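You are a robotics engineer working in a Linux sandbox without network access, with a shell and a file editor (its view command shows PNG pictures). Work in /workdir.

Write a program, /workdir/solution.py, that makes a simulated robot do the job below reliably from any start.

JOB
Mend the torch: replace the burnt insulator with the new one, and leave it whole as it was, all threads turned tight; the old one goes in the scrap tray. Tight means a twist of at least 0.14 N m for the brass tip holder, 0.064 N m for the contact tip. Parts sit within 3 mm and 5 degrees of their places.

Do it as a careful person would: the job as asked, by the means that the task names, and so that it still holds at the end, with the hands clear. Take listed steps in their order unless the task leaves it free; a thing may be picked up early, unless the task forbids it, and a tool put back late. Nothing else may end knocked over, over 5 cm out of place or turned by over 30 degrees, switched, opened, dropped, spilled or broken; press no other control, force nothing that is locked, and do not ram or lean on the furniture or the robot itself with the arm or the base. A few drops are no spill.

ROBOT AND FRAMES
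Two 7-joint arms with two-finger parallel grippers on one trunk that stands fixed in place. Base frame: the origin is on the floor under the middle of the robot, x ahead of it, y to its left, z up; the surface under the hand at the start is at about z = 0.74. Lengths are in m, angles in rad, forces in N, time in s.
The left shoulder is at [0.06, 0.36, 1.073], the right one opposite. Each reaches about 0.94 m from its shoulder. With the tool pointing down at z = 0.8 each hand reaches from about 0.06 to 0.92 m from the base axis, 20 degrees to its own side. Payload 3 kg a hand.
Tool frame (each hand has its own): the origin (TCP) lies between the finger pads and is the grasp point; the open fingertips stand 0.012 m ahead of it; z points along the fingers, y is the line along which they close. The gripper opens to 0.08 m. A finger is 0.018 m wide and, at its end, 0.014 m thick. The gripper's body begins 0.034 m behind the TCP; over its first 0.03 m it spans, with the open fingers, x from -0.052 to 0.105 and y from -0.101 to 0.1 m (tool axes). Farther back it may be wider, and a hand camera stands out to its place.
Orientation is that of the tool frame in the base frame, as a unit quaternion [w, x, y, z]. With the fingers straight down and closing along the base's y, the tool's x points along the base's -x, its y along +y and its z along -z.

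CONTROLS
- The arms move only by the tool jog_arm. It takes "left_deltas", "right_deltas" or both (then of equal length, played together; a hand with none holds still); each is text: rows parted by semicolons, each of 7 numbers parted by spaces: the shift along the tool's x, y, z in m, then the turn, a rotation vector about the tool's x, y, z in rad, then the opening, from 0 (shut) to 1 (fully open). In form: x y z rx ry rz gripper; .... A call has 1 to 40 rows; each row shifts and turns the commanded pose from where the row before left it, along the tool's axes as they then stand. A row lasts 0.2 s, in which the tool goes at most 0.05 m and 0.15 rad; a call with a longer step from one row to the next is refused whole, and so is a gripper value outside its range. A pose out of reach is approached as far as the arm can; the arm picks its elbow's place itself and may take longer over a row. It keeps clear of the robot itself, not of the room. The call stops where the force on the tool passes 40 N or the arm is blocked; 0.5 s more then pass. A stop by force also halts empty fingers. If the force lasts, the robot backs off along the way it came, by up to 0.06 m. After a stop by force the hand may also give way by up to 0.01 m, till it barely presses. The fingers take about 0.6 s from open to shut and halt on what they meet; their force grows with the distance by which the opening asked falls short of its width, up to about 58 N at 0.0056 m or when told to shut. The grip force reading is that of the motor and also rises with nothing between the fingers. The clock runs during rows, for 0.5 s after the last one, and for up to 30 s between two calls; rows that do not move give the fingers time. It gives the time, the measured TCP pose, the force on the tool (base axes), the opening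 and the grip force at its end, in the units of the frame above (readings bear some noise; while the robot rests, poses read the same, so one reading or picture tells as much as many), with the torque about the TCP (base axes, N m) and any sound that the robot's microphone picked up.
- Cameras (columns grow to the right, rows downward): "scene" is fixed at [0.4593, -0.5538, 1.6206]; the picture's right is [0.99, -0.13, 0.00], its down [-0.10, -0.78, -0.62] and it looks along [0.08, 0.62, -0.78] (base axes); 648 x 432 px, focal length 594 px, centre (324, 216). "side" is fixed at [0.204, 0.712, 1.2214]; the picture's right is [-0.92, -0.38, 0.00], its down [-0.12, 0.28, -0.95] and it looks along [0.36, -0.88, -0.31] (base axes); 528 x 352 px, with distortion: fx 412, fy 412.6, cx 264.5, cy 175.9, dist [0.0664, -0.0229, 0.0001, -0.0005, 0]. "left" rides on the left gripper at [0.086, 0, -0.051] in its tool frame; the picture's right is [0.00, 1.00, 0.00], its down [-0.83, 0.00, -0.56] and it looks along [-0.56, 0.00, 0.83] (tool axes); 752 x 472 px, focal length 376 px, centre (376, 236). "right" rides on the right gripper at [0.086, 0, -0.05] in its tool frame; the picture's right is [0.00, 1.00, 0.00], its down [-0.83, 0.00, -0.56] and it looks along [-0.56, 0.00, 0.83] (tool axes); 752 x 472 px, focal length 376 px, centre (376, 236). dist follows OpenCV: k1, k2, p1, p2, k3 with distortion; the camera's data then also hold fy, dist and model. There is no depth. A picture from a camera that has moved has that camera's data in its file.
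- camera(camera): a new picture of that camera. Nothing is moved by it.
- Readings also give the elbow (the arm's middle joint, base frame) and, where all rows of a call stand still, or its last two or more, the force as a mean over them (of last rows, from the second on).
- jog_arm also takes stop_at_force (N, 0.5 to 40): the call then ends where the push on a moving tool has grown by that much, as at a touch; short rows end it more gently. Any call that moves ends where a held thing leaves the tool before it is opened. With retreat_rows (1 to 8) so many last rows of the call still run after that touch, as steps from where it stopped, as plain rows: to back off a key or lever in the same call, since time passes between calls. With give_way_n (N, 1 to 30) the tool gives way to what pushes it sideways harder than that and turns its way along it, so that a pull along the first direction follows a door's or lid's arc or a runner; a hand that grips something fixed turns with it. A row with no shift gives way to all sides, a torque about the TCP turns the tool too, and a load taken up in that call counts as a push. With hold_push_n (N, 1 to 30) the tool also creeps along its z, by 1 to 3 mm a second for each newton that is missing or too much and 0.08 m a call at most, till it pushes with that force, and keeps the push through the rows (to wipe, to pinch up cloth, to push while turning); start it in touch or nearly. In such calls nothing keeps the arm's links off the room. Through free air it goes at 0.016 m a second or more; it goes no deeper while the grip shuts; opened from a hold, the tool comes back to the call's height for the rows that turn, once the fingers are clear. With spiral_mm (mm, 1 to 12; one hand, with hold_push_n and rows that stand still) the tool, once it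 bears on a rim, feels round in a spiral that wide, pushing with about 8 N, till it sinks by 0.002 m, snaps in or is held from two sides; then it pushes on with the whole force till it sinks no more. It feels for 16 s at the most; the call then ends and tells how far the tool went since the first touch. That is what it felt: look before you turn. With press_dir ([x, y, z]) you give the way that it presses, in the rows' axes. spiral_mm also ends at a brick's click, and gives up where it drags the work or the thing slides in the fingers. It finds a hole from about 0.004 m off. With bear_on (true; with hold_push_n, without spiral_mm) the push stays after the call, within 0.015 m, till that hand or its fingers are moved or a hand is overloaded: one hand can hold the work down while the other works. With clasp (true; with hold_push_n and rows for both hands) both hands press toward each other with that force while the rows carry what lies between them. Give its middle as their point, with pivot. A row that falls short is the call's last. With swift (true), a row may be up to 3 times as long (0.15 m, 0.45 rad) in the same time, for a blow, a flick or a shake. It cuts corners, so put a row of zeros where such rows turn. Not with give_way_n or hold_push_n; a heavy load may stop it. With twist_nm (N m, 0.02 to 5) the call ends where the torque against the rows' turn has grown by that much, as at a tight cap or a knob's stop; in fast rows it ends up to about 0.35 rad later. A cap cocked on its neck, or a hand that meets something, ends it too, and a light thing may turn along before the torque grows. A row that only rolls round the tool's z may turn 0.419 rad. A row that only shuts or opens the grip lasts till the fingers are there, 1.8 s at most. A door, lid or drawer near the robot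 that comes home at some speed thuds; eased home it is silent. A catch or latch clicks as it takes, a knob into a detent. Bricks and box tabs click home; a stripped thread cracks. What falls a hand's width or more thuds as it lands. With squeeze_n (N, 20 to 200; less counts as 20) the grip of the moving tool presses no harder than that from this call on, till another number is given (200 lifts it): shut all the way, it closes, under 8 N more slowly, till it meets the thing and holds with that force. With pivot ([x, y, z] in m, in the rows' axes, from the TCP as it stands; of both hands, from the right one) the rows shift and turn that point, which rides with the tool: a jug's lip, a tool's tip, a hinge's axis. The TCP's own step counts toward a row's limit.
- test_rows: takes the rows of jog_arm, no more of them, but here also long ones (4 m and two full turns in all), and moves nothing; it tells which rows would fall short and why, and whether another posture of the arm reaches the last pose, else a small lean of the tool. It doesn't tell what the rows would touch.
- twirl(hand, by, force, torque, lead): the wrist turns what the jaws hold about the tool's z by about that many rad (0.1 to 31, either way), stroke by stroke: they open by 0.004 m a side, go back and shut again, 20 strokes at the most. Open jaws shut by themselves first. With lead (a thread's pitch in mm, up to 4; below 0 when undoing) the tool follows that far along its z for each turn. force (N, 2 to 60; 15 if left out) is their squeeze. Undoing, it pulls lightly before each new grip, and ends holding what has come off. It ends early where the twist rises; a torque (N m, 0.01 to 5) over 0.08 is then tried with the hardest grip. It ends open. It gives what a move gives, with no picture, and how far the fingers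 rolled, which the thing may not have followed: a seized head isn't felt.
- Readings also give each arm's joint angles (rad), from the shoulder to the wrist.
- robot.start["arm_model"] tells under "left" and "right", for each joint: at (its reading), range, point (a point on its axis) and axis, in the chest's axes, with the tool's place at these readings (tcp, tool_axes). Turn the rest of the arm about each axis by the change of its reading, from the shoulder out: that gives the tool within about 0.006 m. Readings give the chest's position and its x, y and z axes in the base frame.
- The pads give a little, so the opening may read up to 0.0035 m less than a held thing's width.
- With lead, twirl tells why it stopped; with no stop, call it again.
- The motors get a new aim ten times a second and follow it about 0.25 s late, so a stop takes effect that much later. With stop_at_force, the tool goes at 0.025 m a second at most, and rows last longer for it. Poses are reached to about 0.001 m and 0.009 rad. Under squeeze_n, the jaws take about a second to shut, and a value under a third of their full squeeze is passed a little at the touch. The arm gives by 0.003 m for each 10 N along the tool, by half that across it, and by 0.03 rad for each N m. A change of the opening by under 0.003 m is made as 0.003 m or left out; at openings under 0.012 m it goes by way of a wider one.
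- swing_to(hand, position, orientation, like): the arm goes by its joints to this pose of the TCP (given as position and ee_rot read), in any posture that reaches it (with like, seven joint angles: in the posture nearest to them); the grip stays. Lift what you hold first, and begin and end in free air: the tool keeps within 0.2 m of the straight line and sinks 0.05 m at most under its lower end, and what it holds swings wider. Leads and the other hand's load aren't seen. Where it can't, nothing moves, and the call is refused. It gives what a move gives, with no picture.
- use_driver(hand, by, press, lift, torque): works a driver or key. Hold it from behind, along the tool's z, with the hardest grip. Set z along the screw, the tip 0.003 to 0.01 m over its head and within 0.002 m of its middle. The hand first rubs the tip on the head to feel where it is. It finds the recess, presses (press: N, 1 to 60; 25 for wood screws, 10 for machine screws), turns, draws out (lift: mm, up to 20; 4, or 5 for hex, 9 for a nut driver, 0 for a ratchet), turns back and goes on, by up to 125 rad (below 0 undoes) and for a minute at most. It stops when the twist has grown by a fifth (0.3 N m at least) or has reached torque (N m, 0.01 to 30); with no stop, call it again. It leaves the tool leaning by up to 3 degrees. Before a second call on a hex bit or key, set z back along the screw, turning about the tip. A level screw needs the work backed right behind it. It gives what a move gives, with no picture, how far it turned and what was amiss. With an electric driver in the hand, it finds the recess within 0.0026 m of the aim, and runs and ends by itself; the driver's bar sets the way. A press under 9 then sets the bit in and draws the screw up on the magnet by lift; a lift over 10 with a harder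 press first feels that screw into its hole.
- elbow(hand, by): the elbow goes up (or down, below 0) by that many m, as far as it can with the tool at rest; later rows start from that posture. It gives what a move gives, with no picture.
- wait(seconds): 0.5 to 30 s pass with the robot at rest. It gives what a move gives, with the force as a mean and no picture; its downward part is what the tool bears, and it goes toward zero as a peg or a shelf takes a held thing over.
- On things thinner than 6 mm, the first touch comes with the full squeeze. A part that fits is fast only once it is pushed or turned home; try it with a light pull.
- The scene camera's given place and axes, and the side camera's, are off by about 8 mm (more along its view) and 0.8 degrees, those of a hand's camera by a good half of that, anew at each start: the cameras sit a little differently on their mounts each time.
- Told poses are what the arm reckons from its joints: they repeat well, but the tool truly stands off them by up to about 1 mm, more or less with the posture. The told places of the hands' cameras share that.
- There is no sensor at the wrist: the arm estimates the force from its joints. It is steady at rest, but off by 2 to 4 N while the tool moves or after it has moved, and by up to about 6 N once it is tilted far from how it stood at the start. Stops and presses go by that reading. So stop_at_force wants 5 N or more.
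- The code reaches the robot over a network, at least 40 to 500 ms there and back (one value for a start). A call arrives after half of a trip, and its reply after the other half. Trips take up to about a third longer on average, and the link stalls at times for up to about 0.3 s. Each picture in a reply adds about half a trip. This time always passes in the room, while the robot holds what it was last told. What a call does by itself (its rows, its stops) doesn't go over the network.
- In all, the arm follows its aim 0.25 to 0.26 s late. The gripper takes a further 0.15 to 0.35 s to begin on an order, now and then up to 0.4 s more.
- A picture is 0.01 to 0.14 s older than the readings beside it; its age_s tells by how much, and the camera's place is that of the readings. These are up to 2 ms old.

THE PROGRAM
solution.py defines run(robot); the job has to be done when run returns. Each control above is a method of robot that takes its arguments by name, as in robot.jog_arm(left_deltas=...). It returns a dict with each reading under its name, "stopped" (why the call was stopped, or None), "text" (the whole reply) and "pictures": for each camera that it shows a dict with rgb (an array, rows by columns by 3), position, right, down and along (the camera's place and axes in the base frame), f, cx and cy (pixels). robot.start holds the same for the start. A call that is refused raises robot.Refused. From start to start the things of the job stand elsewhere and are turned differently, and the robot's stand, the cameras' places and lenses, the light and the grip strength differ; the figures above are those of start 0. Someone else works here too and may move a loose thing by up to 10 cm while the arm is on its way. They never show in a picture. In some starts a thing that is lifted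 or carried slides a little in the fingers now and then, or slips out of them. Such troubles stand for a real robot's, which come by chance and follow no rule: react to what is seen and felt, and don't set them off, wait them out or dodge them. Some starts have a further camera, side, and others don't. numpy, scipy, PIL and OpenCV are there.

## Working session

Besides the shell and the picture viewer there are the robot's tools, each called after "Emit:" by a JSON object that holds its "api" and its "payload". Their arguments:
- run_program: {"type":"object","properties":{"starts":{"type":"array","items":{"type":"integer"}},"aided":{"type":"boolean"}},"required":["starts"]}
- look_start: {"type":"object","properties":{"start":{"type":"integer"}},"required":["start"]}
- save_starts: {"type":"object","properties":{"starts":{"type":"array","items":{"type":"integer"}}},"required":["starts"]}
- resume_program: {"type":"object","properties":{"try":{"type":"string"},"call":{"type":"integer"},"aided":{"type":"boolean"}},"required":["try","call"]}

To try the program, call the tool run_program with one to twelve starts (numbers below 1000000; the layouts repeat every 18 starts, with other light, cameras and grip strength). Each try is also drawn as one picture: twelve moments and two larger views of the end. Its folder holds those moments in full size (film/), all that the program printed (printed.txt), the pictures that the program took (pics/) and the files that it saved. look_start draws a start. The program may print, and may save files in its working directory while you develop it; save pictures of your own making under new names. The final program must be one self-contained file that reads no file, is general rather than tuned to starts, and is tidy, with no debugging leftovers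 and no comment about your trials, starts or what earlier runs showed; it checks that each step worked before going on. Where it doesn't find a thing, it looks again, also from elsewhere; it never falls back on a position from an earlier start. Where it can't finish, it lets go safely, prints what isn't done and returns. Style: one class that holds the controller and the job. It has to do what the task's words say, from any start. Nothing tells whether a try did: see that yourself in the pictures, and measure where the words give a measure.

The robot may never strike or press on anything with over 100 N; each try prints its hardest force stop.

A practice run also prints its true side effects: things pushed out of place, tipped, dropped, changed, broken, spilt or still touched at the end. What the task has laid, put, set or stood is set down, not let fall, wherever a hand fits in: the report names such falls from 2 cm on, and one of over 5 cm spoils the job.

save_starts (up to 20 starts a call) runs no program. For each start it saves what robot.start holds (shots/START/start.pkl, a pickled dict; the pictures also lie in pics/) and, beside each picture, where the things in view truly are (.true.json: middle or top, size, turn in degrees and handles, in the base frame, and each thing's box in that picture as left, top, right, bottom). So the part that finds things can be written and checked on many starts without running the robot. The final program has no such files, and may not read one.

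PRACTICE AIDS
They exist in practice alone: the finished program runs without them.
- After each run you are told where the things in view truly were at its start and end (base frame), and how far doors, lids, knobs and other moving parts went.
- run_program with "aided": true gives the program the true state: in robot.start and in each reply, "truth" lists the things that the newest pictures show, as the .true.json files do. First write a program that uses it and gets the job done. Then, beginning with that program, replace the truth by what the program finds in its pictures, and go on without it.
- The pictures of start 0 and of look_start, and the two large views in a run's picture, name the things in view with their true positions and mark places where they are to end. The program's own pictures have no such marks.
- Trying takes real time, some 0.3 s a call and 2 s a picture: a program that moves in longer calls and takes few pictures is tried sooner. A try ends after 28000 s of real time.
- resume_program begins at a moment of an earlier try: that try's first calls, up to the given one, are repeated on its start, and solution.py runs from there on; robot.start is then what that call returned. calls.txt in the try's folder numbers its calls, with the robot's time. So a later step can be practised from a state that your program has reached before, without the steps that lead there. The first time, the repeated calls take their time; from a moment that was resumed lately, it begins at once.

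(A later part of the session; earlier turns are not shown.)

```bash
cd /workdir; sed -n 330,660p main.py
```

```text
    @staticmethod
    def in_view(view, pixels):
        return map_coordinates(view.inside, [pixels[..., 1], pixels[..., 0]], order=0) > 0

    @staticmethod
    def sample(image, pixels):
        return map_coordinates(image, [pixels[..., 1], pixels[..., 0]], order=1, mode="nearest")

    @staticmethod
    def mask(view, colour):
        low, high = np.array(COLOURS[colour]).T
        return ((view.tint > low) & (view.tint < high)).all(-1) * view.clear

    def share(self, views, colour, points):
        """For each row of points, the share that shows this colour, averaged over the views."""
        shares = []
        for view in views:
            pixels = self.project(view, points)
            seen = self.sample(self.mask(view, colour).astype(np.float32), pixels) * self.in_view(view, pixels)
            shares.append(seen.mean(-1))
        return np.mean(shares, axis=0)

    def patches(self, view, colour, z, join=3):
        """The outlines of this colour's patches, laid on a height, largest first; and whether each is wholly seen."""
        mask = cv2.morphologyEx(self.mask(view, colour), cv2.MORPH_OPEN, np.ones((2, 2)))
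        mask = cv2.morphologyEx(mask, cv2.MORPH_CLOSE, np.ones((join, join)))
        found = []
        for contour in cv2.findContours(mask, cv2.RETR_EXTERNAL, cv2.CHAIN_APPROX_SIMPLE)[0]:
            if cv2.contourArea(contour) > 25:
                outline = self.on_level(view, contour[:, 0], z)[:, :2].astype(np.float32)
                found.append(SimpleNamespace(outline=outline, area=cv2.contourArea(outline), pixels=contour[:, 0],
                                             whole=self.in_view(view, contour[:, 0]).all()))
        return sorted(found, key=lambda patch: -patch.area)

    def find_box(self, views, colour, z, half, slack):
        """The frame (x, y, heading of its length) of a rectangle of this colour and size, or None."""
        for view in views:
            for patch in self.patches(view, colour, z, join=7)[:3]:
                centre, size, angle = cv2.minAreaRect(patch.outline)
                if patch.whole and np.abs(np.sort(size)[::-1] - 2 * np.array(half)).max() < slack:
                    return np.array([*centre, np.radians(angle + (90 if size[1] > size[0] else 0))])
        return None

    def overviews(self):
        """Pictures of the table from above, each from somewhere else."""
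        for x, y, z, yaw, lean in OVERVIEWS:
            if not self.held:
                self.use("right")
            side = 1 if self.hand == "right" else -1
            yield self.look((x, side * y, z, side * yaw, lean))

    # ------------------------------------------------------------------ the fixed things

    def find_torch(self, views):
        """The place of the torch's axis, where two views agree on a copper column, or None."""
        grid = np.mgrid[.3:.95:.003, -.5:.4:.003]
        places = grid.reshape(2, -1).T
        columns = np.stack([np.insert(places, 2, z, axis=1) for z in np.linspace(.875, .92, 6)], axis=1)
        shares = np.sort([self.share([view], "copper", columns) for view in views], axis=0)[-2:].sum(0)
        smooth = cv2.GaussianBlur(shares.reshape(grid.shape[1:]), (0, 0), 2)
        return places[np.argmax(smooth)] if shares.max() > 1.3 else None

    def find_heading(self, views, axis):
        """The way from the torch's axis to its clamp: the one in which its plate covers the table."""
        headings = np.radians(np.arange(-180, 180, 1))
        shares = []
        for spread in (-.004, .004):
            points, normals = self.rectangle((0, 0, 0), PLATE_AHEAD, PLATE_HALF, PLATE_TOP)
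            turned = (points + spread * normals) @ Rotation.from_euler("Z", -headings[:, None]).as_matrix()
            shares.append(self.share(views, "table", turned + [*axis, 0]))
        return headings[np.argmax(shares[1] - shares[0])]

    def rectangle(self, frame, ahead, half, z):
        """Points along the sides of a level rectangle, and their outward normals."""
        points, normals = [], []
        for axis in (0, 1):
            for sign in (-1, 1):
                for offset in np.arange(.005 - half[1 - axis], half[1 - axis] - .004, .005):
                    local = np.roll([sign * half[axis], offset], axis)
                    points.append([*self.point_on(frame, ahead + local[0], local[1]), z])
                    normals.append([*self.point_on((0, 0, frame[2]), *np.roll([sign, 0], axis)), 0])
        return np.array(points), np.array(normals)

    def outlines(self, rack, torch=None):
        """Edges to fit: points, outward normals, colour channel, and +1 where the inside is the brighter."""
        edges = [(*self.rectangle(rack, 0, RACK_HALF, RACK_TOP), 2, 1)]
        if torch is not None:
            edges += [(*self.rectangle(torch[2:], PLATE_AHEAD, PLATE_HALF, PLATE_TOP), 2, 1),
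                      (CIRCLE * MOUTH_RADIUS + [*torch[:2], TORCH_TOP], CIRCLE, 0, -1)]
        return edges

    def trace(self, view, points, normals, channel, sign, reach):
        """Looks for the edge within reach of each point. Gives which were found, where, and the normals there."""
        pixels = self.project(view, points)
        tangents = self.project(view, points + 1e-4 * np.cross([0, 0, 1], normals)) - pixels
        across = tangents[:, ::-1] * [1, -1] / np.linalg.norm(tangents, axis=1, keepdims=True).clip(1e-9)
        across *= np.sign(((self.project(view, points + 1e-4 * normals) - pixels) * across).sum(1, keepdims=True))
        seen = np.flatnonzero(self.in_view(view, pixels))
        if not len(seen):
            return seen, pixels[seen], across[seen]
        distance = np.median(np.linalg.norm(points[seen] - view.origin, axis=1))
        limit = max(2.5, reach * view.focal / distance)
        steps = np.arange(-limit - 2, limit + 2.01, .25)
        profiles = self.sample(view.rgb[..., channel], pixels[seen, None] + steps[:, None] * across[seen, None])
        slopes = (-4 * sign * gaussian_filter1d(profiles, 3, axis=1, order=1))[:, 8:-8]
        peak = slopes.argmax(1)
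        good = (slopes.max(1) > 5) & (peak > 0) & (peak < slopes.shape[1] - 1)
        seen, peak, slopes = seen[good], peak[good], slopes[good]
        before, at, after = (slopes[np.arange(len(peak)), peak + shift] for shift in (-1, 0, 1))
        offsets = steps[8 + peak] + .125 * (before - after) / np.minimum(before - 2 * at + after, -1e-9)
        return seen, pixels[seen] + offsets[:, None] * across[seen], across[seen]

    def adjust(self, views, reaches, state, free):
        """Fits the first `free` values of the state to the edges in these views, and counts the points that then fit.

        The state is the camera's mount (6), the rack (3) and, if given, the nozzle's mouth (2) and the torch's plate (3).
        """
        state = np.array(state)

        def edges_at(values):
            values = np.r_[values, state[free:]]
            return self.outlines(values[6:9], values[9:] if len(values) > 9 else None)

        def errors(values):
            edges = edges_at(values)
            return [((self.project(view, edges[kind][0][seen], values[:6]) - pixels) * across).sum(1)
                    for view, kind, seen, pixels, across in traces]

        for reach in reaches:
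            traces = [(view, kind, *self.trace(view, *edge, reach))
                      for view in views for kind, edge in enumerate(edges_at(state[:free]))]
            state[:free] = least_squares(lambda values: np.r_[np.concatenate(errors(values)), values[:6] / .005],
                                         state[:free], loss="cauchy", f_scale=.5, x_scale=1e-3, max_nfev=15).x
            self.mount[self.hand] = state[:6].copy()
        fitting = np.zeros(3)
        for (_, kind, *_), error in zip(traces, errors(state[:free])):
            fitting[kind] += (np.abs(error) < 1).sum()
        return state, fitting

    def find_mouth(self, views, near):
        """The middle of the nozzle's mouth: a bright rim round a dark bore."""
        centres = np.mgrid[-.014:.0141:.0005, -.014:.0141:.0005].reshape(2, -1).T + near
        contrast = np.zeros(len(centres))
        for view in views:
            for radius, sign in ((MOUTH_RADIUS + .001, 1), (MOUTH_RADIUS - .001, -1)):
                pixels = self.project(view, np.insert(centres, 2, TORCH_TOP, axis=1)[:, None] + radius * CIRCLE)
                contrast += sign * self.sample(np.log(view.rgb[..., 0] + 10), pixels).mean(1)
        return centres[np.argmax(contrast)]

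    def survey(self):
        """Finds the torch and the rack, first roughly, then to a fraction of a millimetre."""
        views = [self.view(self.robot.start["pictures"][hand], hand) for hand in ("right", "left")]
        self.hand = "left"
        self.use("right")
        for view in self.overviews():
            views.insert(0, view)
            axis, rack = self.find_torch(views), self.find_box(views, "blue", RACK_TOP, RACK_HALF, .025)
            if axis is not None and rack is not None:
                break
        else:
            raise RuntimeError("the torch and its rack were not found")
        self.torch, self.rack = np.r_[axis, self.find_heading(views, axis)], rack
        for turn in (0, .4):
            over_torch = [self.look((*axis, .985, self.bearing("right", axis) + yaw - turn, 0))
                          for yaw in (-.9, .4, 1.6, 2.8)]
            over_rack = [self.look((*rack[:2], .95, self.bearing("right", rack) + yaw - turn, 0)) for yaw in (3.1, 1.6, 0)]
            close = over_torch + over_rack
            state, _ = self.adjust(close + views[:1], (.012, .008, .005, .003, .002), np.r_[np.zeros(6), rack], 9)
            mouth = self.find_mouth(over_torch, axis)
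            state = np.r_[state, mouth, mouth, self.find_heading(close, mouth)]
            print("ROUGH", state)
            state, fitting = self.adjust(close, (.002, .001, .001), state, len(state))
            print("FINE", state, fitting)
            if (fitting > (150, 100, 60)).all():
                break
        else:
            raise RuntimeError("the torch and its rack could not be measured")
        self.rack, self.axis, self.torch = state[6:9], state[9:11], state[11:]
        ends = np.array([[*self.point_on(self.rack, sign * RACK_HOLE), RACK_TOP] for sign in (1, -1)])
        brightness = sum(self.sample(view.tint[..., 2], self.project(view, ends)) for view in over_rack[::2])
        self.rack[2] += np.pi * (brightness[0] > brightness[1])
        self.calibrated.add("right")
        for view in views[::-1]:
            if view.hand == "right":
                self.note_scenery(view)

    def calibrate_left(self):
        """Fits the left camera's mount to the torch's plate and the rack, whose places are known by now."""
        if "left" not in self.calibrated:
            self.use("left")
            place = (min(self.torch[0], .62), self.torch[1] + .08)
            views = [self.look((*place, 1.03, yaw, 0)) for yaw in (-.2, -1.4, -2.6)]
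            print("LEFT", self.adjust(views, (.009, .006, .004, .002, .0015), np.r_[np.zeros(6), self.rack, self.axis, self.torch], 6))
            self.calibrated.add("left")

    def note_scenery(self, view):
        """Notes the tray, the green label plate and the leaflet, as far as this view shows them."""
        tray = self.find_box([view], "red", TRAY_RIM - .004, TRAY_HALF, .025)
        if tray is not None:
            self.tray = tray
            self.scenery["tray"] = [self.block(tray, 0, 0, TRAY_HALF, TRAY_FLOOR)] + [
                wall for sign in (-1, 1) for wall in (
                    self.block(tray, sign * TRAY_HALF[0], 0, (.005, TRAY_HALF[1]), TRAY_RIM + .003),
                    self.block(tray, 0, sign * TRAY_HALF[1], (TRAY_HALF[0], .005), TRAY_RIM + .003))]
        for patch in self.patches(view, "green", TABLE + .004, join=7)[:1]:
            if patch.whole and patch.area > .001:
                centre, size, angle = cv2.minAreaRect(patch.outline)
                self.scenery["label"] = [(*centre, np.radians(angle), size[0] / 2, size[1] / 2, .004, TABLE + .015)]
        for patch in self.patches(view, "paper", TABLE)[:1]:
            corners = cv2.approxPolyDP(cv2.convexHull(patch.outline), .006, True)[:, 0].astype(float)
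            sides = np.roll(corners, -1, axis=0) - corners
            middles = corners + sides / 2
            lengths = np.linalg.norm(sides, axis=1)
            distances = np.where(lengths > .2, np.linalg.norm(middles - self.torch[:2], axis=1), 9)
            foot = np.argmin(distances)
            if patch.area > .03 and distances[foot] < .5 and "leaflet" not in self.scenery:
                frame = np.array([*middles[foot], np.arctan2(sides[foot, 0], -sides[foot, 1])])
                if (self.point_on(frame, 1) - frame[:2]) @ (corners.mean(0) - frame[:2]) < 0:
                    frame[2] += np.pi
                half_width = max(lengths[foot], .42 - lengths[foot] / 2) / 2 + .03
                self.scenery["leaflet"] = [self.block(frame, .15 + (depth - .006) / 2, 0,
                                                      (.15 - (depth - .006) / 2, half_width), TABLE + height)
                                           for depth, height in ((0, .05), (.018, .11), (.04, .19), (.07, .28))]
        return tray is not None

    # ------------------------------------------------------------------ loose parts

    @staticmethod
    def rim_points(part, foot, axis, count=48):
        """Points round the rims of a part."""
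        first = np.cross(axis, [.01, 1, .02] if abs(axis[1]) < .9 else [1, 0, 0])
        first /= np.linalg.norm(first)
        angles = np.linspace(0, 2 * np.pi, count, endpoint=False)[:, None]
        ring = np.cos(angles) * first + np.sin(angles) * np.cross(axis, first)
        return np.vstack([foot + height * axis + radius * ring for height, radius in part.rims])

    def floor_at(self, xy):
        """The height of the table, or of the plate, rack or tray, at a place."""
        floors = [block for block in self.obstacles() if block[6] in (TRAY_FLOOR, PLATE_TOP, RACK_TOP)]
        return max([block[6] for block in floors if self.room(np.array([[*xy, TABLE + .001]]), [block])[0] < 0],
                   default=TABLE)

    def spot(self, view, part, near=None):
        """The patch of this view that is most like the part, or None."""
        height, radius = part.rims[-1][0], part.rims[0][1]
        best = None
        for patch in self.patches(view, "beige", TABLE + height / 2):
            hull = cv2.convexHull(patch.outline)
            middle = np.array([*cv2.minEnclosingCircle(hull)[0], TABLE + height / 2])
            size = cv2.contourArea(hull) / (np.pi * radius ** 2)
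            leaflet = self.room(middle[None], self.scenery.get("leaflet", []))[0]
            if not patch.whole or not .35 < size < 2.6 or leaflet < 0 or patch.area < .45 * cv2.contourArea(hull):
                continue
            if self.hidden(view.origin, middle, [block for block in self.obstacles() if block[6] > TORCH_TOP]):
                continue
            if near is not None and np.linalg.norm(middle[:2] - near[:2]) > .025:
                continue
            if best is None or abs(size - 1.3) < abs(best.size - 1.3):
                best = SimpleNamespace(view=view, pixels=patch.pixels, middle=middle, size=size)
        return best

    def hidden(self, eye, points, blocks):
        """The share of these points that the blocks hide from the eye."""
        points = np.atleast_2d(points)
        lines = points[:, None] + np.linspace(0, 1, 120)[1:, None] * (eye - points)[:, None]
        return (self.room(lines, blocks) < 0).any(1).mean()

    def fit_part(self, part, sightings, upright=False):
        """The place (foot, axis) at which the part's outline best matches these patches, and the misfit."""
        angles = np.linspace(0, 2 * np.pi, 24, endpoint=False)
        ways = np.array([np.cos(angles), np.sin(angles)])
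        middle = sightings[-1].middle
        half, floor = part.rims[-1][0] / 2, self.floor_at(middle[:2])

        def place(values, seed):
            axis = (seed * Rotation.from_rotvec([values[3], values[4], 0])).apply([0, 0, 1])
            if upright:
                return np.array([*values[:2], floor]), np.array([0, 0, 1.])
            return values[:3] - half * axis, axis

        def errors(values, seed):
            rims = self.rim_points(part, *place(values, seed))
            gaps = [((self.project(seen.view, rims) @ ways).max(0) - (seen.pixels @ ways).max(0) - values[5])
                    * np.linalg.norm(seen.view.origin - middle) / seen.view.focal for seen in sightings]
            sunk = (rims[:, 2].min() - floor) / 10
            return np.r_[np.concatenate(gaps), sunk, values[5] * 1e-4] * 1000

        seeds = [Rotation.identity()]
        if not upright:
            seeds += [Rotation.from_euler("Y", np.pi)]
            seeds += [Rotation.from_euler("ZY", [heading, np.pi / 2]) for heading in np.arange(6) * np.pi / 3]
        fits = [least_squares(errors, np.r_[middle, 0, 0, 0], args=(seed,), loss="cauchy", f_scale=.4, max_nfev=30,
                              x_scale=[1e-3, 1e-3, 1e-3, .1, .1, 1]) for seed in seeds]
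        best = int(np.argmin([fit.cost for fit in fits]))
        foot, axis = place(fits[best].x, seeds[best])
        return SimpleNamespace(foot=foot, axis=axis, misfit=np.percentile(np.abs(fits[best].fun), 70) / 1000)

    def centre_of_bore(self, views, middle, radius):
        for reach in (.0015, .0008):
            traces = [(view, *self.trace(view, middle + radius * CIRCLE, CIRCLE, 0, -1, reach)) for view in views]
            fit = least_squares(lambda values: np.concatenate([
                ((self.project(view, np.r_[values[:2], middle[2]] + values[2] * CIRCLE[seen]) - pixels) * across).sum(1)
                for view, seen, pixels, across in traces]), [*middle[:2], radius], loss="cauchy", f_scale=.5, x_scale=1e-3)
            middle = np.r_[fit.x[:2], middle[2]]
            print("BORE", fit.x, len(fit.fun), np.median(np.abs(fit.fun)))
        return middle[:2]

    def viewpoints(self, middle):
        """The hand and two poses from which it sees a place closely, from two sides, with little in the way."""
        rim = middle + .014 * np.array([[1, 0, 0], [0, 1, 0], [-1, 0, 0], [0, -1, 0], [0, 0, .5]])
        tall = [block for block in self.obstacles() if block[6] > TRAY_RIM]
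        choices = []
        for hand in ("right", "left"):
            poses = np.array([(0, 0, 0, yaw, lean) for yaw in np.arange(-4.2, 4.3, .3) for lean in (-.3, 0, .3)] * 2)
            distances = np.repeat([.15, .22], len(poses) // 2)
            axes = self.rotation(poses)
            eyes = middle - distances[:, None] * (axes @ [-.56, 0, .83])
            poses[:, :3] = eyes - axes @ [.086, 0, -.051]
            usable = self.reachable(hand, poses)
            usable[usable] = self.clearance(poses[usable] - [0, 0, .01, 0, 0], .08) > .015 if usable.any() else False
            if usable.sum() > 1:
                poses, eyes, distances = poses[usable], eyes[usable], distances[usable]
                costs = np.array([4 * self.hidden(eye, rim, tall) for eye in eyes]) + 4 * distances + .3 * np.abs(poses[:, 4])
                sights = (eyes - middle) / distances[:, None]
                pairs = (costs + costs[:, None] + 4 * np.clip(sights @ sights.T - .7, 0, None)
                         + .05 * np.abs(poses[:, 3] - poses[:, 3, None]))
                first, second = np.unravel_index(pairs.argmin(), pairs.shape)
                choices.append((pairs.min() + .8 * (hand == "left"), hand, poses[[first, second]]))
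        if not choices:
            raise RuntimeError("a part lies where neither hand can look at it")
        return min(choices, key=lambda choice: choice[0])[1:]
```

```bash
cd /workdir; sed -n 660,990p main.py
```

```text
        return min(choices, key=lambda choice: choice[0])[1:]

    def locate(self, part):
        """Searches the table for a loose part and measures how it lies."""
        self.places.pop(part, None)
        for view in self.overviews():
            self.note_scenery(view)
            seen = self.spot(view, part)
            if seen is None:
                continue
            hand, poses = self.viewpoints(seen.middle)
            self.work_with(hand)
            self.set_gap(.08)
            poses = sorted(poses, key=lambda pose: abs(pose[3] - self.aim[hand][3]))
            sightings = [self.spot(self.look(pose), part, seen.middle) for pose in poses]
            if all(sightings):
                place = self.fit_part(part, sightings)
                if place.axis[2] > np.cos(.17):
                    place = self.fit_part(part, sightings, upright=True)
                    print("COARSE", place.foot)
                    place.foot[:2] = self.centre_of_bore([seen.view for seen in sightings], place.foot + [0, 0, .02], .0081)
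                print("LOCATED", part.name, place.foot, place.axis, place.misfit)
                if place.misfit < .0016:
                    return place
        raise RuntimeError(f"the {part.name} was not found")

    def work_with(self, hand):
        if hand == "left":
            self.calibrate_left()
        self.use(hand)

    def plan_grasp(self, part, place):
        """The hand, pose and width with which to take a loose part; `plain` if it can go to the torch from there."""
        options = []
        tilt = np.arccos(place.axis[2].clip(-1, 1))
        across = np.arctan2(place.axis[1], place.axis[0])
        yaws = np.arange(-4.2, 4.3, .1) if tilt < .1 else across + np.pi * np.arange(-2, 3)
        grips = [(part.grip, part.width, 0)] + [(.027, .0208, .004)] * (part.rims == INSULATOR_RIMS)
        for height, width, extra in grips:
            centre = place.foot + (height - .009) * place.axis
            for yaw in yaws:
                for lean in np.arange(-.75, .76, .15).round(2):
                    lowest = .012 * np.cos(lean) + .009 * abs(np.sin(lean))
                    z = centre[2] + lowest - .003
                    cost = extra + .005 * abs(lean) + .002 * (lean != 0)
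                    options.append((*centre[:2], z, yaw, lean, width, cost))
        options = np.array(options)
        plans = []
        for hand in ("right", "left"):
            for width in np.unique(options[:, 5]):
                some = options[options[:, 5] == width]
                for spare in (.012, .007):
                    best, clearance = self.choose(hand, some[:, :5], width + spare, some[:, 6], .007)
                    merit = min(clearance, .007) - some[best, 6] - .003 * (hand == "left") - .001 * (spare < .01)
                    if clearance > .001:
                        plain = hand == "right" and tilt < .1 and some[best, 6] == 0
                        plans.append(SimpleNamespace(hand=hand, pose=some[best, :5], width=width, gap=width + spare,
                                                     plain=plain, merit=merit, clearance=clearance))
        if not plans:
            raise RuntimeError(f"the {part.name} lies where neither hand can take it")
        return max(plans, key=lambda plan: plan.merit)

    def free_spot(self):
        """A place on the bare table, near the torch, with room round it for either hand."""
        grid = np.mgrid[.42:.7:.01, -.2:.2:.01].reshape(2, -1).T
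        poses = np.column_stack([grid, np.tile([TABLE + .015, 0, 0], (len(grid), 1))])
        within = self.reachable("left", poses) & self.reachable("right", poses)
        room = self.room(np.insert(grid, 2, TABLE + .1, axis=1), [(*block[:6], 2) for block in self.obstacles()])
        merit = np.minimum(room, .09) - .1 * np.linalg.norm(grid - self.torch[:2], axis=1) - ~within
        return np.array([*grid[np.argmax(merit)], TABLE])

    def pick_up(self, part):
        """Takes a loose part so that it can go on the torch, by way of a free spot where it lies awkwardly."""
        for _ in range(6):
            place = self.locate(part)
            plan = self.plan_grasp(part, place)
            print("PLAN", plan)
            self.places[part] = place
            self.work_with(plan.hand)
            self.set_gap(plan.gap)
            seen = self.spot(self.look(plan.pose + [0, 0, .07, 0, 0]), part, place.foot)
            del self.places[part]
            if seen is None:
                continue
            if not self.take(part, plan.pose, place, plan.width):
                continue
            self.go(z=plan.pose[2] + .03, step=.01)
            if plan.plain:
                return
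            self.set_down(self.free_spot())
        raise RuntimeError(f"the {part.name} could not be picked up")

    # ------------------------------------------------------------------ taking and putting

    def take(self, part, pose, place, width=None):
        """From right above, goes down to a part and grips it. Tells whether it is in the fingers."""
        width = width or part.width
        if self.lower(pose[2], step=.005) > .003:
            self.go(z=pose[2] + .06, step=.01)
            return False
        before = self.measured()
        self.shut()
        if not self.grips(width):
            self.set_gap(width + .012)
            self.go(z=pose[2] + .06, step=.01)
            return False
        axes = self.rotation(pose)
        self.held = SimpleNamespace(part=part, width=width, foot=(place.foot - before[:3]) @ axes * [1, 0, 1],
                                    axis=place.axis @ axes)
        return True

    def poses_over(self, foot, yaws):
        """The poses, one for each yaw, at which the held part stands upright with its foot at a place."""
        lean = np.arctan2(self.held.axis[0], -self.held.axis[2])
        poses = np.array([(0, 0, 0, yaw, lean) for yaw in yaws])
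        poses[:, :3] = foot - self.rotation(poses) @ self.held.foot
        return poses

    def let_go(self, spare=.009):
        self.set_gap(self.held.width + spare)
        self.held = None

    def set_down(self, foot, guide=0.):
        """Stands the held part at a place, over a peg of this height if there is one."""
        part = self.held.part
        poses = self.poses_over(foot, np.arange(-4.2, 4.3, .1))
        best, clearance = self.choose(self.hand, poses, self.held.width + .012, enough=.012)
        if clearance <= .001:
            raise RuntimeError(f"there is no room to set the {part.name} down")
        pose = poses[best]
        self.travel(pose + [0, 0, guide + .008, 0, 0])
        self.look()
        short = self.lower(pose[2] + .0005)
        if self.reading["stopped"]:
            self.go(z=self.measured()[2] + .0005)
        print("SET", part.name, short, self.measured() - pose, clearance)
        stands = self.measured()[:3] + self.rotation(pose) @ self.held.foot
        self.let_go()
        self.go(z=pose[2] + part.rims[-1][0] - part.grip + .022, step=.008)
        self.places[part] = SimpleNamespace(foot=np.r_[stands[:2], foot[2]], axis=np.array([0, 0, 1.]), pose=pose)

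    def work_yaw(self):
        return self.bearing("right", self.axis) + 1.1

    def on_torch(self, height):
        return SimpleNamespace(foot=np.r_[self.axis, height], axis=np.array([0, 0, 1.]))

    def take_off(self, part):
        """Takes the topmost part off the torch."""
        pose = np.array([*self.axis, part.home + part.grip, self.work_yaw(), 0])
        self.use("right")
        self.travel([*pose[:2], TORCH_TOP + .03, *pose[3:]])
        self.set_gap(part.width + .012)
        self.go(z=max(part.home + part.rims[-1][0], STUB_TOP) + .016)
        if part is HOLDER:
            self.unscrew(pose)
        elif not self.take(part, pose, self.on_torch(part.home)):
            raise RuntimeError(f"the {part.name} could not be gripped on the torch")
        clear = self.top_under(part) - part.home + pose[2]
        self.go(z=min(clear, pose[2] + .026), step=.003)
        self.go(z=clear + .012, step=.008)
        self.look()
        if not self.grips(part.width):
            raise RuntimeError(f"the {part.name} did not come off")

    @staticmethod
    def top_under(part):
        """The top of what a part goes over on the torch."""
        return TORCH_TOP if part is NOZZLE else STUB_TOP

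    def stroke(self, start, end, z, squeeze):
        """One turn of the wrist on the tip holder: back with open fingers, grip, and round from yaw to yaw."""
        self.set_gap(HOLDER.width + .009)
        self.go(yaw=start, turn=.4)
        self.shut(squeeze)
        if not self.grips(HOLDER.width):
            raise RuntimeError("the tip holder is not between the fingers")
        self.go(z=z, yaw=end, turn=.4)

    def is_fast(self):
        """Tries what the fingers grip with a light pull, and tells whether it stayed."""
        z = self.aim[self.hand][2]
        before, push = self.measured()[2], self.push()
        self.go(z=z + .004, step=.002)
        rise, pull = self.measured()[2] - before, push - self.push()
        print("PULL", rise, pull)
        self.go(z=z, step=.002)
        return rise < .002

    def unscrew(self, pose):
        low, high = self.bearing("right", self.axis) + YAW_RANGE["right"]
        if self.lower(pose[2], step=.005) > .003:
            raise RuntimeError("the fingers could not get down to the tip holder")
        for count in range(1, 10):
            rise = min(THREAD_LENGTH, count * PITCH * (high - low) / (2 * np.pi))
            self.stroke(low, high, pose[2] + rise, FULL_SQUEEZE)
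            if rise == THREAD_LENGTH and not self.is_fast():
                self.held = SimpleNamespace(part=HOLDER, width=HOLDER.width, axis=np.array([0, 0, -1.]),
                                            foot=np.array([0, 0, HOLDER.grip]))
                return
        raise RuntimeError("the tip holder does not come loose")

    def screw_on(self):
        """Runs the tip holder, which the hand has set on its thread, down to its seat."""
        low, high = self.bearing("right", self.axis) + YAW_RANGE["right"]
        home = HOLDER.home + HOLDER.grip
        lead = PITCH * (high - low) / (2 * np.pi)
        self.go(z=home + THREAD_LENGTH - lead - .0007, yaw=low, turn=.3)
        self.held = None
        for count in range(2, 6):
            self.stroke(high, low, home + max(0, THREAD_LENGTH - count * lead - .0007), LIGHT_SQUEEZE)
        self.shut()
        if not self.is_fast():
            raise RuntimeError("the tip holder's thread did not take")

    def tighten(self, name, z, width, twist=None):
        """Proves the twist, if one is given; then turns on till the pads slip, so that nothing backs off."""
        yaw = self.work_yaw()
        self.set_gap(.028)
        self.go([*self.axis, z, yaw, 0], step=.01)
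        if twist:
            for _ in range(3):
                self.reading = self.robot.twirl(hand="right", by=1.5, force=58, torque=twist, lead=PITCH * 1000)
                print("TWIRL", name, self.reading["text"][-90:].replace("\n", " "))
                self.aim["right"], self.aim_is_exact["right"] = self.measured(), False
                self.gap["right"] = .0
                self.set_gap(.028)
                self.go(z=TORCH_TOP + .02, step=.01)
                self.aim["right"][:2] = self.axis
                self.aim["right"][4] = 0
                proved = "rose" in str(self.reading["stopped"])
                self.reset_aim()
                self.go([*self.axis, z, yaw, 0], step=.01)
                break
        self.shut()
        if not self.grips(width):
            raise RuntimeError(f"the {name} is not between the fingers")
        self.go(yaw=yaw - 1.2, turn=.08)
        print("TIGHT", name, self.reading["right_moment"], self.reading["right_grip_force"])
        self.set_gap(.028)

    def put_on(self):
        """Sets the held part in its place on the torch."""
        part = self.held.part
        yaw = self.bearing("right", self.axis) + YAW_RANGE["right"][1] if part is HOLDER else self.work_yaw()
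        pose = self.poses_over(np.r_[self.axis, part.home], [yaw])[0]
        self.travel([*pose[:2], pose[2] + TORCH_TOP + .015 - part.home, *pose[3:]])
        self.go(z=pose[2] + self.top_under(part) + .005 - part.home, step=.01)
        self.look()
        if part is HOLDER:
            short = self.lower(pose[2] + THREAD_LENGTH - .0007)
            print("ON", part.name, short, self.measured() - pose)
            self.screw_on()
            self.tighten("tip holder", HOLDER.home + HOLDER.grip, HOLDER.width, HOLDER_TWIST)
            self.tighten("contact tip", TIP_GRIP, TIP_WIDTH, TIP_TWIST)
            self.tighten("tip holder", HOLDER.home + HOLDER.grip, HOLDER.width)
        else:
            short = self.lower(pose[2])
            print("ON", part.name, short, self.measured() - pose, self.reading["right_wrist_force"])
            if part is NOZZLE:
                self.go(z=pose[2] - .005, step=.001)
                print("SNAP", self.measured() - pose, self.reading["right_wrist_force"])
                self.go(z=pose[2], step=.002)
            self.let_go()
        self.go(z=self.top_under(NOZZLE if part in (NOZZLE, HOLDER) else part) + .02, step=.01)

    def fetch(self, part):
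        """Takes a part from the rack."""
        place = self.places[part]
        self.travel(place.pose + [0, 0, part.rims[-1][0] - part.grip + .022, 0, 0])
        self.set_gap(part.width + .012)
        del self.places[part]
        if not self.take(part, place.pose, place):
            raise RuntimeError(f"the {part.name} was not on its peg")
        self.go(z=place.pose[2] + .02, step=.004)
        self.look()

    def scrap(self):
        """Stands the held part in the tray."""
        for view in self.overviews():
            if self.note_scenery(view):
                break
        else:
            raise RuntimeError("the scrap tray was not found")
        poses = []
        for ahead in (-.02, 0, .02):
            for lean in (0, -.15, .15, -.3, .3, -.45, .45):
                for yaw in np.arange(-4.2, 4.3, .2):
                    pose = np.array([0, 0, 0, yaw, lean])
                    rims = self.rim_points(BURNT, self.held.foot, self.held.axis, 8) @ self.rotation(pose).T
                    pose[:3] = np.r_[self.point_on(self.tray, ahead) - rims.mean(0)[:2], TRAY_FLOOR - rims[:, 2].min()]
                    poses.append([*pose, .01 * abs(lean) + .05 * abs(ahead)])
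        poses = np.array(poses)
        best, clearance = self.choose("right", poses[:, :5], BURNT.width + .007, poses[:, 5], .006)
        if clearance <= .001:
            raise RuntimeError("the tray is out of reach")
        pose = poses[best, :5]
        self.look(pose + [0, 0, .07, 0, 0])
        self.go(z=pose[2] + .01, step=.01)
        print("SCRAP", self.lower(pose[2]), pose, clearance)
        self.let_go(.007)
        self.go(z=pose[2] + .05, step=.01)

    # ------------------------------------------------------------------ the job

    def run(self):
        self.survey()
        for part in (NOZZLE, HOLDER, DIFFUSER, RING):
            self.take_off(part)
            self.set_down(np.r_[self.point_on(self.rack, part.peg), RACK_TOP], PEG_HEIGHT)
        self.take_off(BURNT)
        self.scrap()
        self.pick_up(NEW)
        self.look()
        self.put_on()
        for part in (RING, DIFFUSER, HOLDER, NOZZLE):
            self.fetch(part)
            self.put_on()
        self.look((*self.axis, .99, self.work_yaw(), 0))
        self.travel(REST["right"])


def run(robot):
    TorchRepair(robot).run()
```

```bash
cd /workdir; cat sm.py; cat dev.py; cat ds.py; cat rp.py; cat ed.py; cat lg.py
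```

```text
"""shape matcher prototype"""
from ds import *
import time
from functools import lru_cache
from scipy.spatial.transform import Rotation
from collections import namedtuple
Shape=namedtuple('Shape','rims bores')
INS=Shape(((0,.0135),(.011,.0135),(.011,.0103),(.020,.0103)),(.0079,.0078))
SH={'gas nozzle':Shape(((0,.0134),(.046,.0134),(.069,.0103)),(.0125,.0077)),
    'tip holder':Shape(((0,.0095),(.0125,.0095),(.0125,.0084),(.025,.0084),(.025,.0062),(.043,.0062),(.051,.0033)),(.0065,0)),
    'diffuser':Shape(((0,.0104),(.018,.0104)),(.0078,.0078)),
    'nozzle ring':Shape(((0,.0138),(.011,.0138)),(.0108,.0108)),
    'burnt insulator':INS,'new insulator':INS}

@lru_cache
def sketch(part):
    """Points on the edges of a part about its middle, x toward the eye and z along its axis, and the edges' directions there;
    then, for each slant of the line of sight, how much edge each point shows."""
    heights,radii=np.array(part.rims).T
    length=heights[-1]
    points,ways=[],[]
    for height,radius in (*part.rims,*zip((0,length),part.bores)):
        count=int(radius*2*np.pi/.003)
        for angle in np.arange(count)*2*np.pi/max(count,1):
            points.append([radius*np.cos(angle),radius*np.sin(angle),height]); ways.append([-.003*np.sin(angle),.003*np.cos(angle),0])
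    for height in np.arange(.001,length,.002):
        radius,slope=np.interp(height,heights,radii),np.diff(np.interp([height-1e-5,height+1e-5],heights,radii))[0]/2e-5
        if abs(slope)<1:
          for side in (-1,1):
            points.append([0,side*radius,height]); ways.append([0,side*slope*.002,.002])
    points,ways=np.array(points),np.array(ways)
    slants=np.radians(np.arange(0,181,5))
    sights=np.column_stack([np.sin(slants),0*slants,np.cos(slants)])
    rays=points[:,None]+sights[:,None,None]*np.geomspace(.001,.06,20)[:,None]
    inside=np.hypot(rays[...,0],rays[...,1])<np.interp(rays[...,2],heights,radii,left=0,right=0)-.0002
    weights=~inside.any(-1)*np.linalg.norm(np.cross(ways,sights[:,None]),axis=-1)
    return points-[0,0,length/2],ways,weights

def edge_map(view,eps=.02):
    logs=cv2.GaussianBlur(np.log(view.rgb+10),(0,0),.8)
    dx,dy=(cv2.Sobel(logs,cv2.CV_32F,*o,scale=1/8) for o in((1,0),(0,1)))
    strength=cv2.dilate((dx*dx+dy*dy).mean(-1),np.ones((3,3)))+eps**2
    return np.dstack([(dy*dy-dx*dx).mean(-1),-2*(dx*dy).mean(-1)])/strength[...,None]*view.clear[...,None]

def drawing(j,view,part,middles,axes):
    points,ways,weights=sketch(part)
    sights=j.camera(view)[0]-middles
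    sights/=np.linalg.norm(sights,axis=1,keepdims=True)
    aside=np.cross(axes,sights+1e-6); aside/=np.linalg.norm(aside,axis=1,keepdims=True)
    frames=np.stack([np.cross(aside,axes),aside,axes],axis=1)
    world=middles[:,None]+points@frames
    pixels=j.project(view,world)
    dx,dy=np.moveaxis(j.project(view,world+ways@frames/10)-pixels,-1,0)
    w=weights[np.rint(np.degrees(np.arccos((sights*axes).sum(1).clip(-1,1)))/5).astype(int)]
    w=w/w.sum(1,keepdims=True)
    return pixels,np.dstack([dx*dx-dy*dy,2*dx*dy])*(w/(dx*dx+dy*dy+1e-12))[...,None]

def likeness(j,views,maps,part,middles,axes):
    total=0
    for view,m in zip(views,maps):
        pixels,strokes=drawing(j,view,part,middles,axes)
        total=total+(cv2.remap(m,pixels.astype(np.float32),None,cv2.INTER_LINEAR)*strokes).sum((1,2))
    return total/len(views)

def sphere(n):
    z=1-2*(np.arange(n)+.5)/n; a=np.arange(n)*2.39996
    return np.column_stack([np.sqrt(1-z*z)*np.cos(a),np.sqrt(1-z*z)*np.sin(a),z])

def guesses(j,views,part,near,reach=.024,N=400,K=8):
    axes=np.vstack([[0,0,1],[0,0,-1],sphere(N)])
    grid=np.mgrid[-reach:reach+1e-6:.0015,-reach:reach+1e-6:.0015,-.018:.0181:.0015].reshape(3,-1).T+near
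    scores=np.zeros((len(axes),len(grid)),np.float32)
    for view in views:
        coarse=cv2.GaussianBlur(view.edges,(0,0),1.5)[::2,::2]
        centre=j.project(view,near)
        pixels,strokes=drawing(j,view,part,np.tile(near,(len(axes),1)),axes)
        offsets=np.rint((pixels-centre)/2).astype(int); h=np.abs(offsets).max()
        at=np.rint(j.project(view,grid)/2).astype(int); low=at.min(0); size=at.max(0)-low+1+2*h
        win=cv2.warpAffine(coarse,np.float32([[1,0,h-low[0]],[0,1,h-low[1]]]),tuple(int(x) for x in size))
        for row,o,s in zip(scores,offsets+h,strokes):
            stamp=np.zeros((2*h+1,2*h+1,2),np.float32); np.add.at(stamp,(o[:,1],o[:,0]),s)
            row+=cv2.matchTemplate(win,stamp,cv2.TM_CCORR)[at[:,1]-low[1],at[:,0]-low[0]]
    heights,radii=np.array(part.rims).T
    lowest=((heights-heights[-1]/2)*axes[:,2:]-radii*np.hypot(axes[:,:1],axes[:,1:2])).min(1)
    scores[lowest[:,None]+grid[:,2]<main.TABLE-.003]=-1
    best=scores.argmax(1); top=scores.max(1); out=[]
    for k in np.argsort(-top):
        if all(axes[k]@a<.94 or np.linalg.norm(grid[best[k]]-m)>.004 for m,a in out): out.append((grid[best[k]],axes[k]))
        if len(out)==K: break
    return out

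def refine(j,views,part,middle,axis,spread=(.0015,.0015,.0015,.08),rng=np.random.default_rng(0)):
    spread=np.array(spread,float)
    for blur in (1.5,.7,0):
        maps=[cv2.GaussianBlur(v.edges,(0,0),blur) if blur else v.edges for v in views]
        for _ in range(5):
            middles=middle+rng.normal(size=(100,3))*spread[:3]
            axes=axis+rng.normal(size=(100,3))*spread[3]; axes/=np.linalg.norm(axes,axis=1,keepdims=True)
            best=np.argsort(-likeness(j,views,maps,part,middles,axes))[:8]
            middle,axis=middles[best].mean(0),axes[best].mean(0); axis/=np.linalg.norm(axis)
            spread*=.83
    return likeness(j,views,maps,part,middle[None],axis[None])[0],middle,axis

def true_middle(c):
    m=np.array(c.truth['centre'])
    if c.part.name=='tip holder' and 'contact tip' in c.all:
        a=np.array(c.all['contact tip']['centre'])-m; m=m+a/np.linalg.norm(a)*.013
    return m
def overlay(j,v,part,m,a,half=75,S=2):
    px,st=drawing(j,v,part,m[None],a[None]); im=cv2.resize(v.rgb.astype(np.uint8),None,fx=S,fy=S,interpolation=cv2.INTER_CUBIC)
    for u,s in zip((px[0]+.5)*S-.5,st[0]):
        if np.abs(s).sum()>0: cv2.circle(im,tuple(int(x) for x in u.round()),1,(255,0,255),-1)
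    u=(j.project(v,m)*S).astype(int)
    return Image.fromarray(im).crop((u[0]-half*S,u[1]-half*S,u[0]+half*S,u[1]+half*S))
if __name__=='__main__':
    rng=np.random.default_rng(1); res=[]
    for c in cases():
        if not c.close or not c.truth or c.truth['centre'][2]<.7: continue
        j=c.run.job; views=[c.run.view(n) for n in c.close[:2]]; part=SH[c.part.name]
        c.all.update(views[0].truth); c.truth=c.all[NAMES[c.part.name]]
        for v in views: v.edges=edge_map(v)
        tm=true_middle(c); t=time.time()
        g=guesses(j,views,part,tm+rng.uniform(-.01,.01,3)); t1=time.time()
        fits=[refine(j,views,part,*x) for x in g]; k=int(np.argmax([f[0] for f in fits])); s,m,a=fits[k]
        other=max([f[0] for f in fits if f[2]@a<.9 and (len(part.rims)>2 or f[2]@a>-.9) or np.linalg.norm(f[1]-m)>.004],default=0)
        print(c.start,c.part.name[:8].ljust(8),'k',k,'s %.2f other %.2f'%(s,other),'err',((m-tm)*1000).round(1),'tilt %.0f/%d'%(np.degrees(np.arccos(a[2])),c.truth['tilt']),'%.1f %.1f'%(t1-t,time.time()-t1),'BAD' if np.linalg.norm(m-tm)>.003 else '',flush=True)
        res.append((c.start,c.part.name,c.close,m,a,s,tm))
    pickle.dump(res,open('tmp/sm.pkl','wb'))


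# ---- practice only: logs every call with the truth beside it
import pickle as _pickle, time as _time, traceback as _tb
np.set_printoptions(suppress=True, precision=4, linewidth=200)
class _Spy:
    def __init__(s, robot):
        s.r = robot; s.start = robot.start; s.Refused = robot.Refused; s.log = []; s.job = None; s.t = 0
    def __getattr__(s, name):
        def call(**k):
            out = getattr(s.r, name)(**k)
            s.t = out.get('time', s.t)
            held = s.job.held if s.job else None
            s.log.append(dict(n=len(s.log) + 1, call=name, args=k, where=[f.name for f in _tb.extract_stack()[:-1]][-6:],
                              out={a: b for a, b in out.items() if a != 'pictures'},
                              held=held and (held.part.name, held.foot.copy(), held.axis.copy())))
            heard = [l for l in out['text'].split('\n') if l.startswith('heard')]
            if heard or out.get('stopped'): print('  [%d t=%.0f]' % (len(s.log), s.t), s.log[-1]['where'][-4:-1], heard, (out.get('stopped') or '')[:90], flush=True)
            return out
        return call
def run(robot):
    spy = _Spy(robot); job = spy.job = TorchRepair(spy)
    try: job.run()
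    except Exception: print(_tb.format_exc())
    finally:
        print('calls', len(spy.log), 'time', spy.t, 'cpu', _time.process_time(), 'axis', getattr(job, 'axis', None), 'torch', job.torch, 'rack', job.rack, 'mount', job.mount)
        _pickle.dump(spy.log, open('log.pkl', 'wb'))
"""dataset of dropped parts from run 018: list of cases with overview and close views"""
from rp import *
import main
NAMES={'gas nozzle':'gas nozzle','tip holder':'brass tip holder','diffuser':'gas diffuser','nozzle ring':'steel nozzle ring','burnt insulator':'burnt insulator','new insulator':'new insulator'}
def cases(starts=(18,19,20,21,23,24,25,26,28,31,32,34),run=18):
    for s in starts:
        r=Run('%d.%d'%(run,s)); L=r.L
        waits=[e['n'] for e in L if e['call']=='wait'][3::4]
        cams=[e['n'] for e in L if e['call']=='camera' and e['where'][-2:]==['_exp','look']]
        prev=cams[:3]
        for part,w in zip((main.NOZZLE,main.HOLDER,main.DIFFUSER,main.RING,main.BURNT,main.NEW),waits):
            after=[]
            for e in L[w:]:
                if any(x in e['where'] for x in('take_off','pick_up')): break
                if e['call']=='camera': after.append(e['n'])
            tr={}
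            for n in [w]+after:
                for t in L[n-1]['out'].get('truth',[]): tr[t['name']]=t
            yield SimpleNamespace(run=r,start=s,part=part,before=prev,over=after[:3],close=after[3:],truth=tr.get(NAMES[part.name]),all=tr)
            prev=after[:3]
if __name__=='__main__':
    ims=[];lab=[]
    for c in cases():
        if not c.close or not c.truth: continue
        v=c.run.view(c.close[0]); u=c.run.job.project(v,np.array(c.truth['centre']))
        ims.append(Image.fromarray(v.rgb.astype(np.uint8)).crop((u[0]-100,u[1]-100,u[0]+100,u[1]+100))); lab.append('%d %s t%d'%(c.start,c.part.name,c.truth['tilt']))
    print(len(ims))
    montage(ims[:35],'tmp/a.png',7,1,lab[:35]); montage(ims[35:],'tmp/b.png',7,1,lab[35:])
"""offline access to a logged run"""
import pickle,json,glob,numpy as np,cv2,importlib
from types import SimpleNamespace
from PIL import Image
import main,lg
from off import load
from montage import montage
np.set_printoptions(suppress=True,precision=4,linewidth=200)
class Run:
    def __init__(s,n):
        s.dir,s.L=lg.rd(n); s.start=int(s.dir.split('start')[1])
        s.files=sorted([f for f in glob.glob(s.dir+'/pics/*.png') if '/000_' not in f],key=lambda f:int(f.split('/')[-1].split('_')[0]))
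        txt=open(s.dir+'/printed.txt').read(); import re
        last=txt[txt.rindex('calls '):]
        num=lambda key:np.array([float(x) for x in re.search(key+r"[^\[]*\[([^\]]*)\]",last).group(1).replace(',',' ').split()])
        j=s.job=main.TorchRepair(SimpleNamespace(start=s.reading(1)))
        j.axis,j.torch,j.rack=num('axis'),num('torch'),num('rack'); j.mount={'left':num("'left'"),'right':num("'right'")}
    def reading(s,n):
        return [e['out'] for e in s.L if e['n']<=n and 'time' in e['out']][-1]
    def pics(s,where=''):
        return [e['n'] for e in s.L if e['call']=='camera' and where in '/'.join(e['where'])]
    def view(s,n):
        e=s.L[n-1]; h=e['args']['camera']; j=s.job; j.reading=s.reading(n); j.hand=h
        j.held=None
        if e['held']:
            part=[p for p in vars(main).values() if isinstance(p,main.Part) and p.name==e['held'][0]][0]
            j.held=SimpleNamespace(part=part,width=part.width,foot=e['held'][1],axis=e['held'][2])
        v=j.view(load(s.files[s.pics().index(n)]),h); v.truth={t['name']:t for t in e['out'].get('truth',[])}; v.n=n
        return v
    def overlay(s,v,P,half=90,S=4,mask=None,dots=None):
        im=cv2.resize(v.rgb.astype(np.uint8),None,fx=S,fy=S,interpolation=cv2.INTER_CUBIC)
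        uv=(s.job.project(v,P)+.5)*S-.5
        for u in uv: cv2.circle(im,tuple(int(x) for x in u.round()),1,(255,0,255),-1)
        if dots is not None:
            for u in (dots+.5)*S-.5: cv2.circle(im,tuple(int(x) for x in u.round()),1,(0,255,255),-1)
        c=((uv.max(0)+uv.min(0))/2).astype(int); h=half*S
        return Image.fromarray(im).crop((c[0]-h,c[1]-h,c[0]+h,c[1]+h))
class Ed:
    def __init__(e,f='main.py'): e.f=f; e.s=open(f).read()
    def rep(e,a,b):
        assert e.s.count(a)==1,(e.s.count(a),a); e.s=e.s.replace(a,b)
    def between(e,a,b,new):
        i=e.s.index(a); j=e.s.index(b,i+1); e.s=e.s[:i]+new+e.s[j:]
    def save(e): open(e.f,'w').write(e.s)
import pickle,sys,glob,numpy as np
from scipy.spatial.transform import Rotation as Rot
np.set_printoptions(suppress=True,precision=1,linewidth=220)
N={'gas nozzle':('gas nozzle',.0345),'tip holder':('brass tip holder',.0125),'diffuser':('diffuser',.009),'nozzle ring':('steel nozzle ring',.0055),'burnt insulator':('burnt insulator',.01),'new insulator':('new insulator',.01)}
def rd(n): 
    n=str(n).split('.'); d=glob.glob('runs/%03d_start%s'%(int(n[0]),n[1] if len(n)>1 else '*'))[0]; return d,pickle.load(open(d+'/log.pkl','rb'))
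if __name__=='__main__':
  d,L=rd(sys.argv[1]); a,b=(int(sys.argv[2]),int(sys.argv[3])) if len(sys.argv)>2 else (0,9999)
  watch=sys.argv[4:] 
  for e in L:
    if not a<=e['n']<=b: continue
    o=e['out']; s='%d %s %s'%(e['n'],e['call'][:4],'/'.join(w for w in e['where'][:-1] if w not in('run','jog','<module>')))[:48]
    s=s.ljust(48)
    h='left' if 'left_deltas' in e['args'] or e['args'].get('hand')=='left' else 'right'
    if h+'_position' in o:
        p=np.array(o[h+'_position']);R=Rot.from_quat(np.roll(o[h+'_ee_rot'],-1)).as_matrix()
        s+=' t%.0f %s p%s y%.2f F%s g%.1f/%.0f'%(o['time'],h[0],p*1000,np.arctan2(-R[0,1],R[1,1]),np.array(o[h+'_wrist_force']),o[h+'_finger_gap']*1000,o[h+'_grip_force'])
    for t in o.get('truth',[]):
        if 'centre' in t and ((e['held'] and N[e['held'][0]][0] in t['name']) or any(w in t['name'] for w in watch)):
            s+=' |%s %s y%d t%s'%(t['name'][:5],(np.array(t['centre'])*1000).astype(int),t['yaw'],t.get('tilt'))
            if e['held'] and N[e['held'][0]][0] in t['name'] and h+'_position' in o: s+=' d%s'%(((np.array(t['centre'])-p)@R-e['held'][1]-N[e['held'][0]][1]*e['held'][2])*1000)
    print(s,'STOP' if o.get('stopped') else '',*[l for l in o['text'].split('\n') if l.startswith('heard')])
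```

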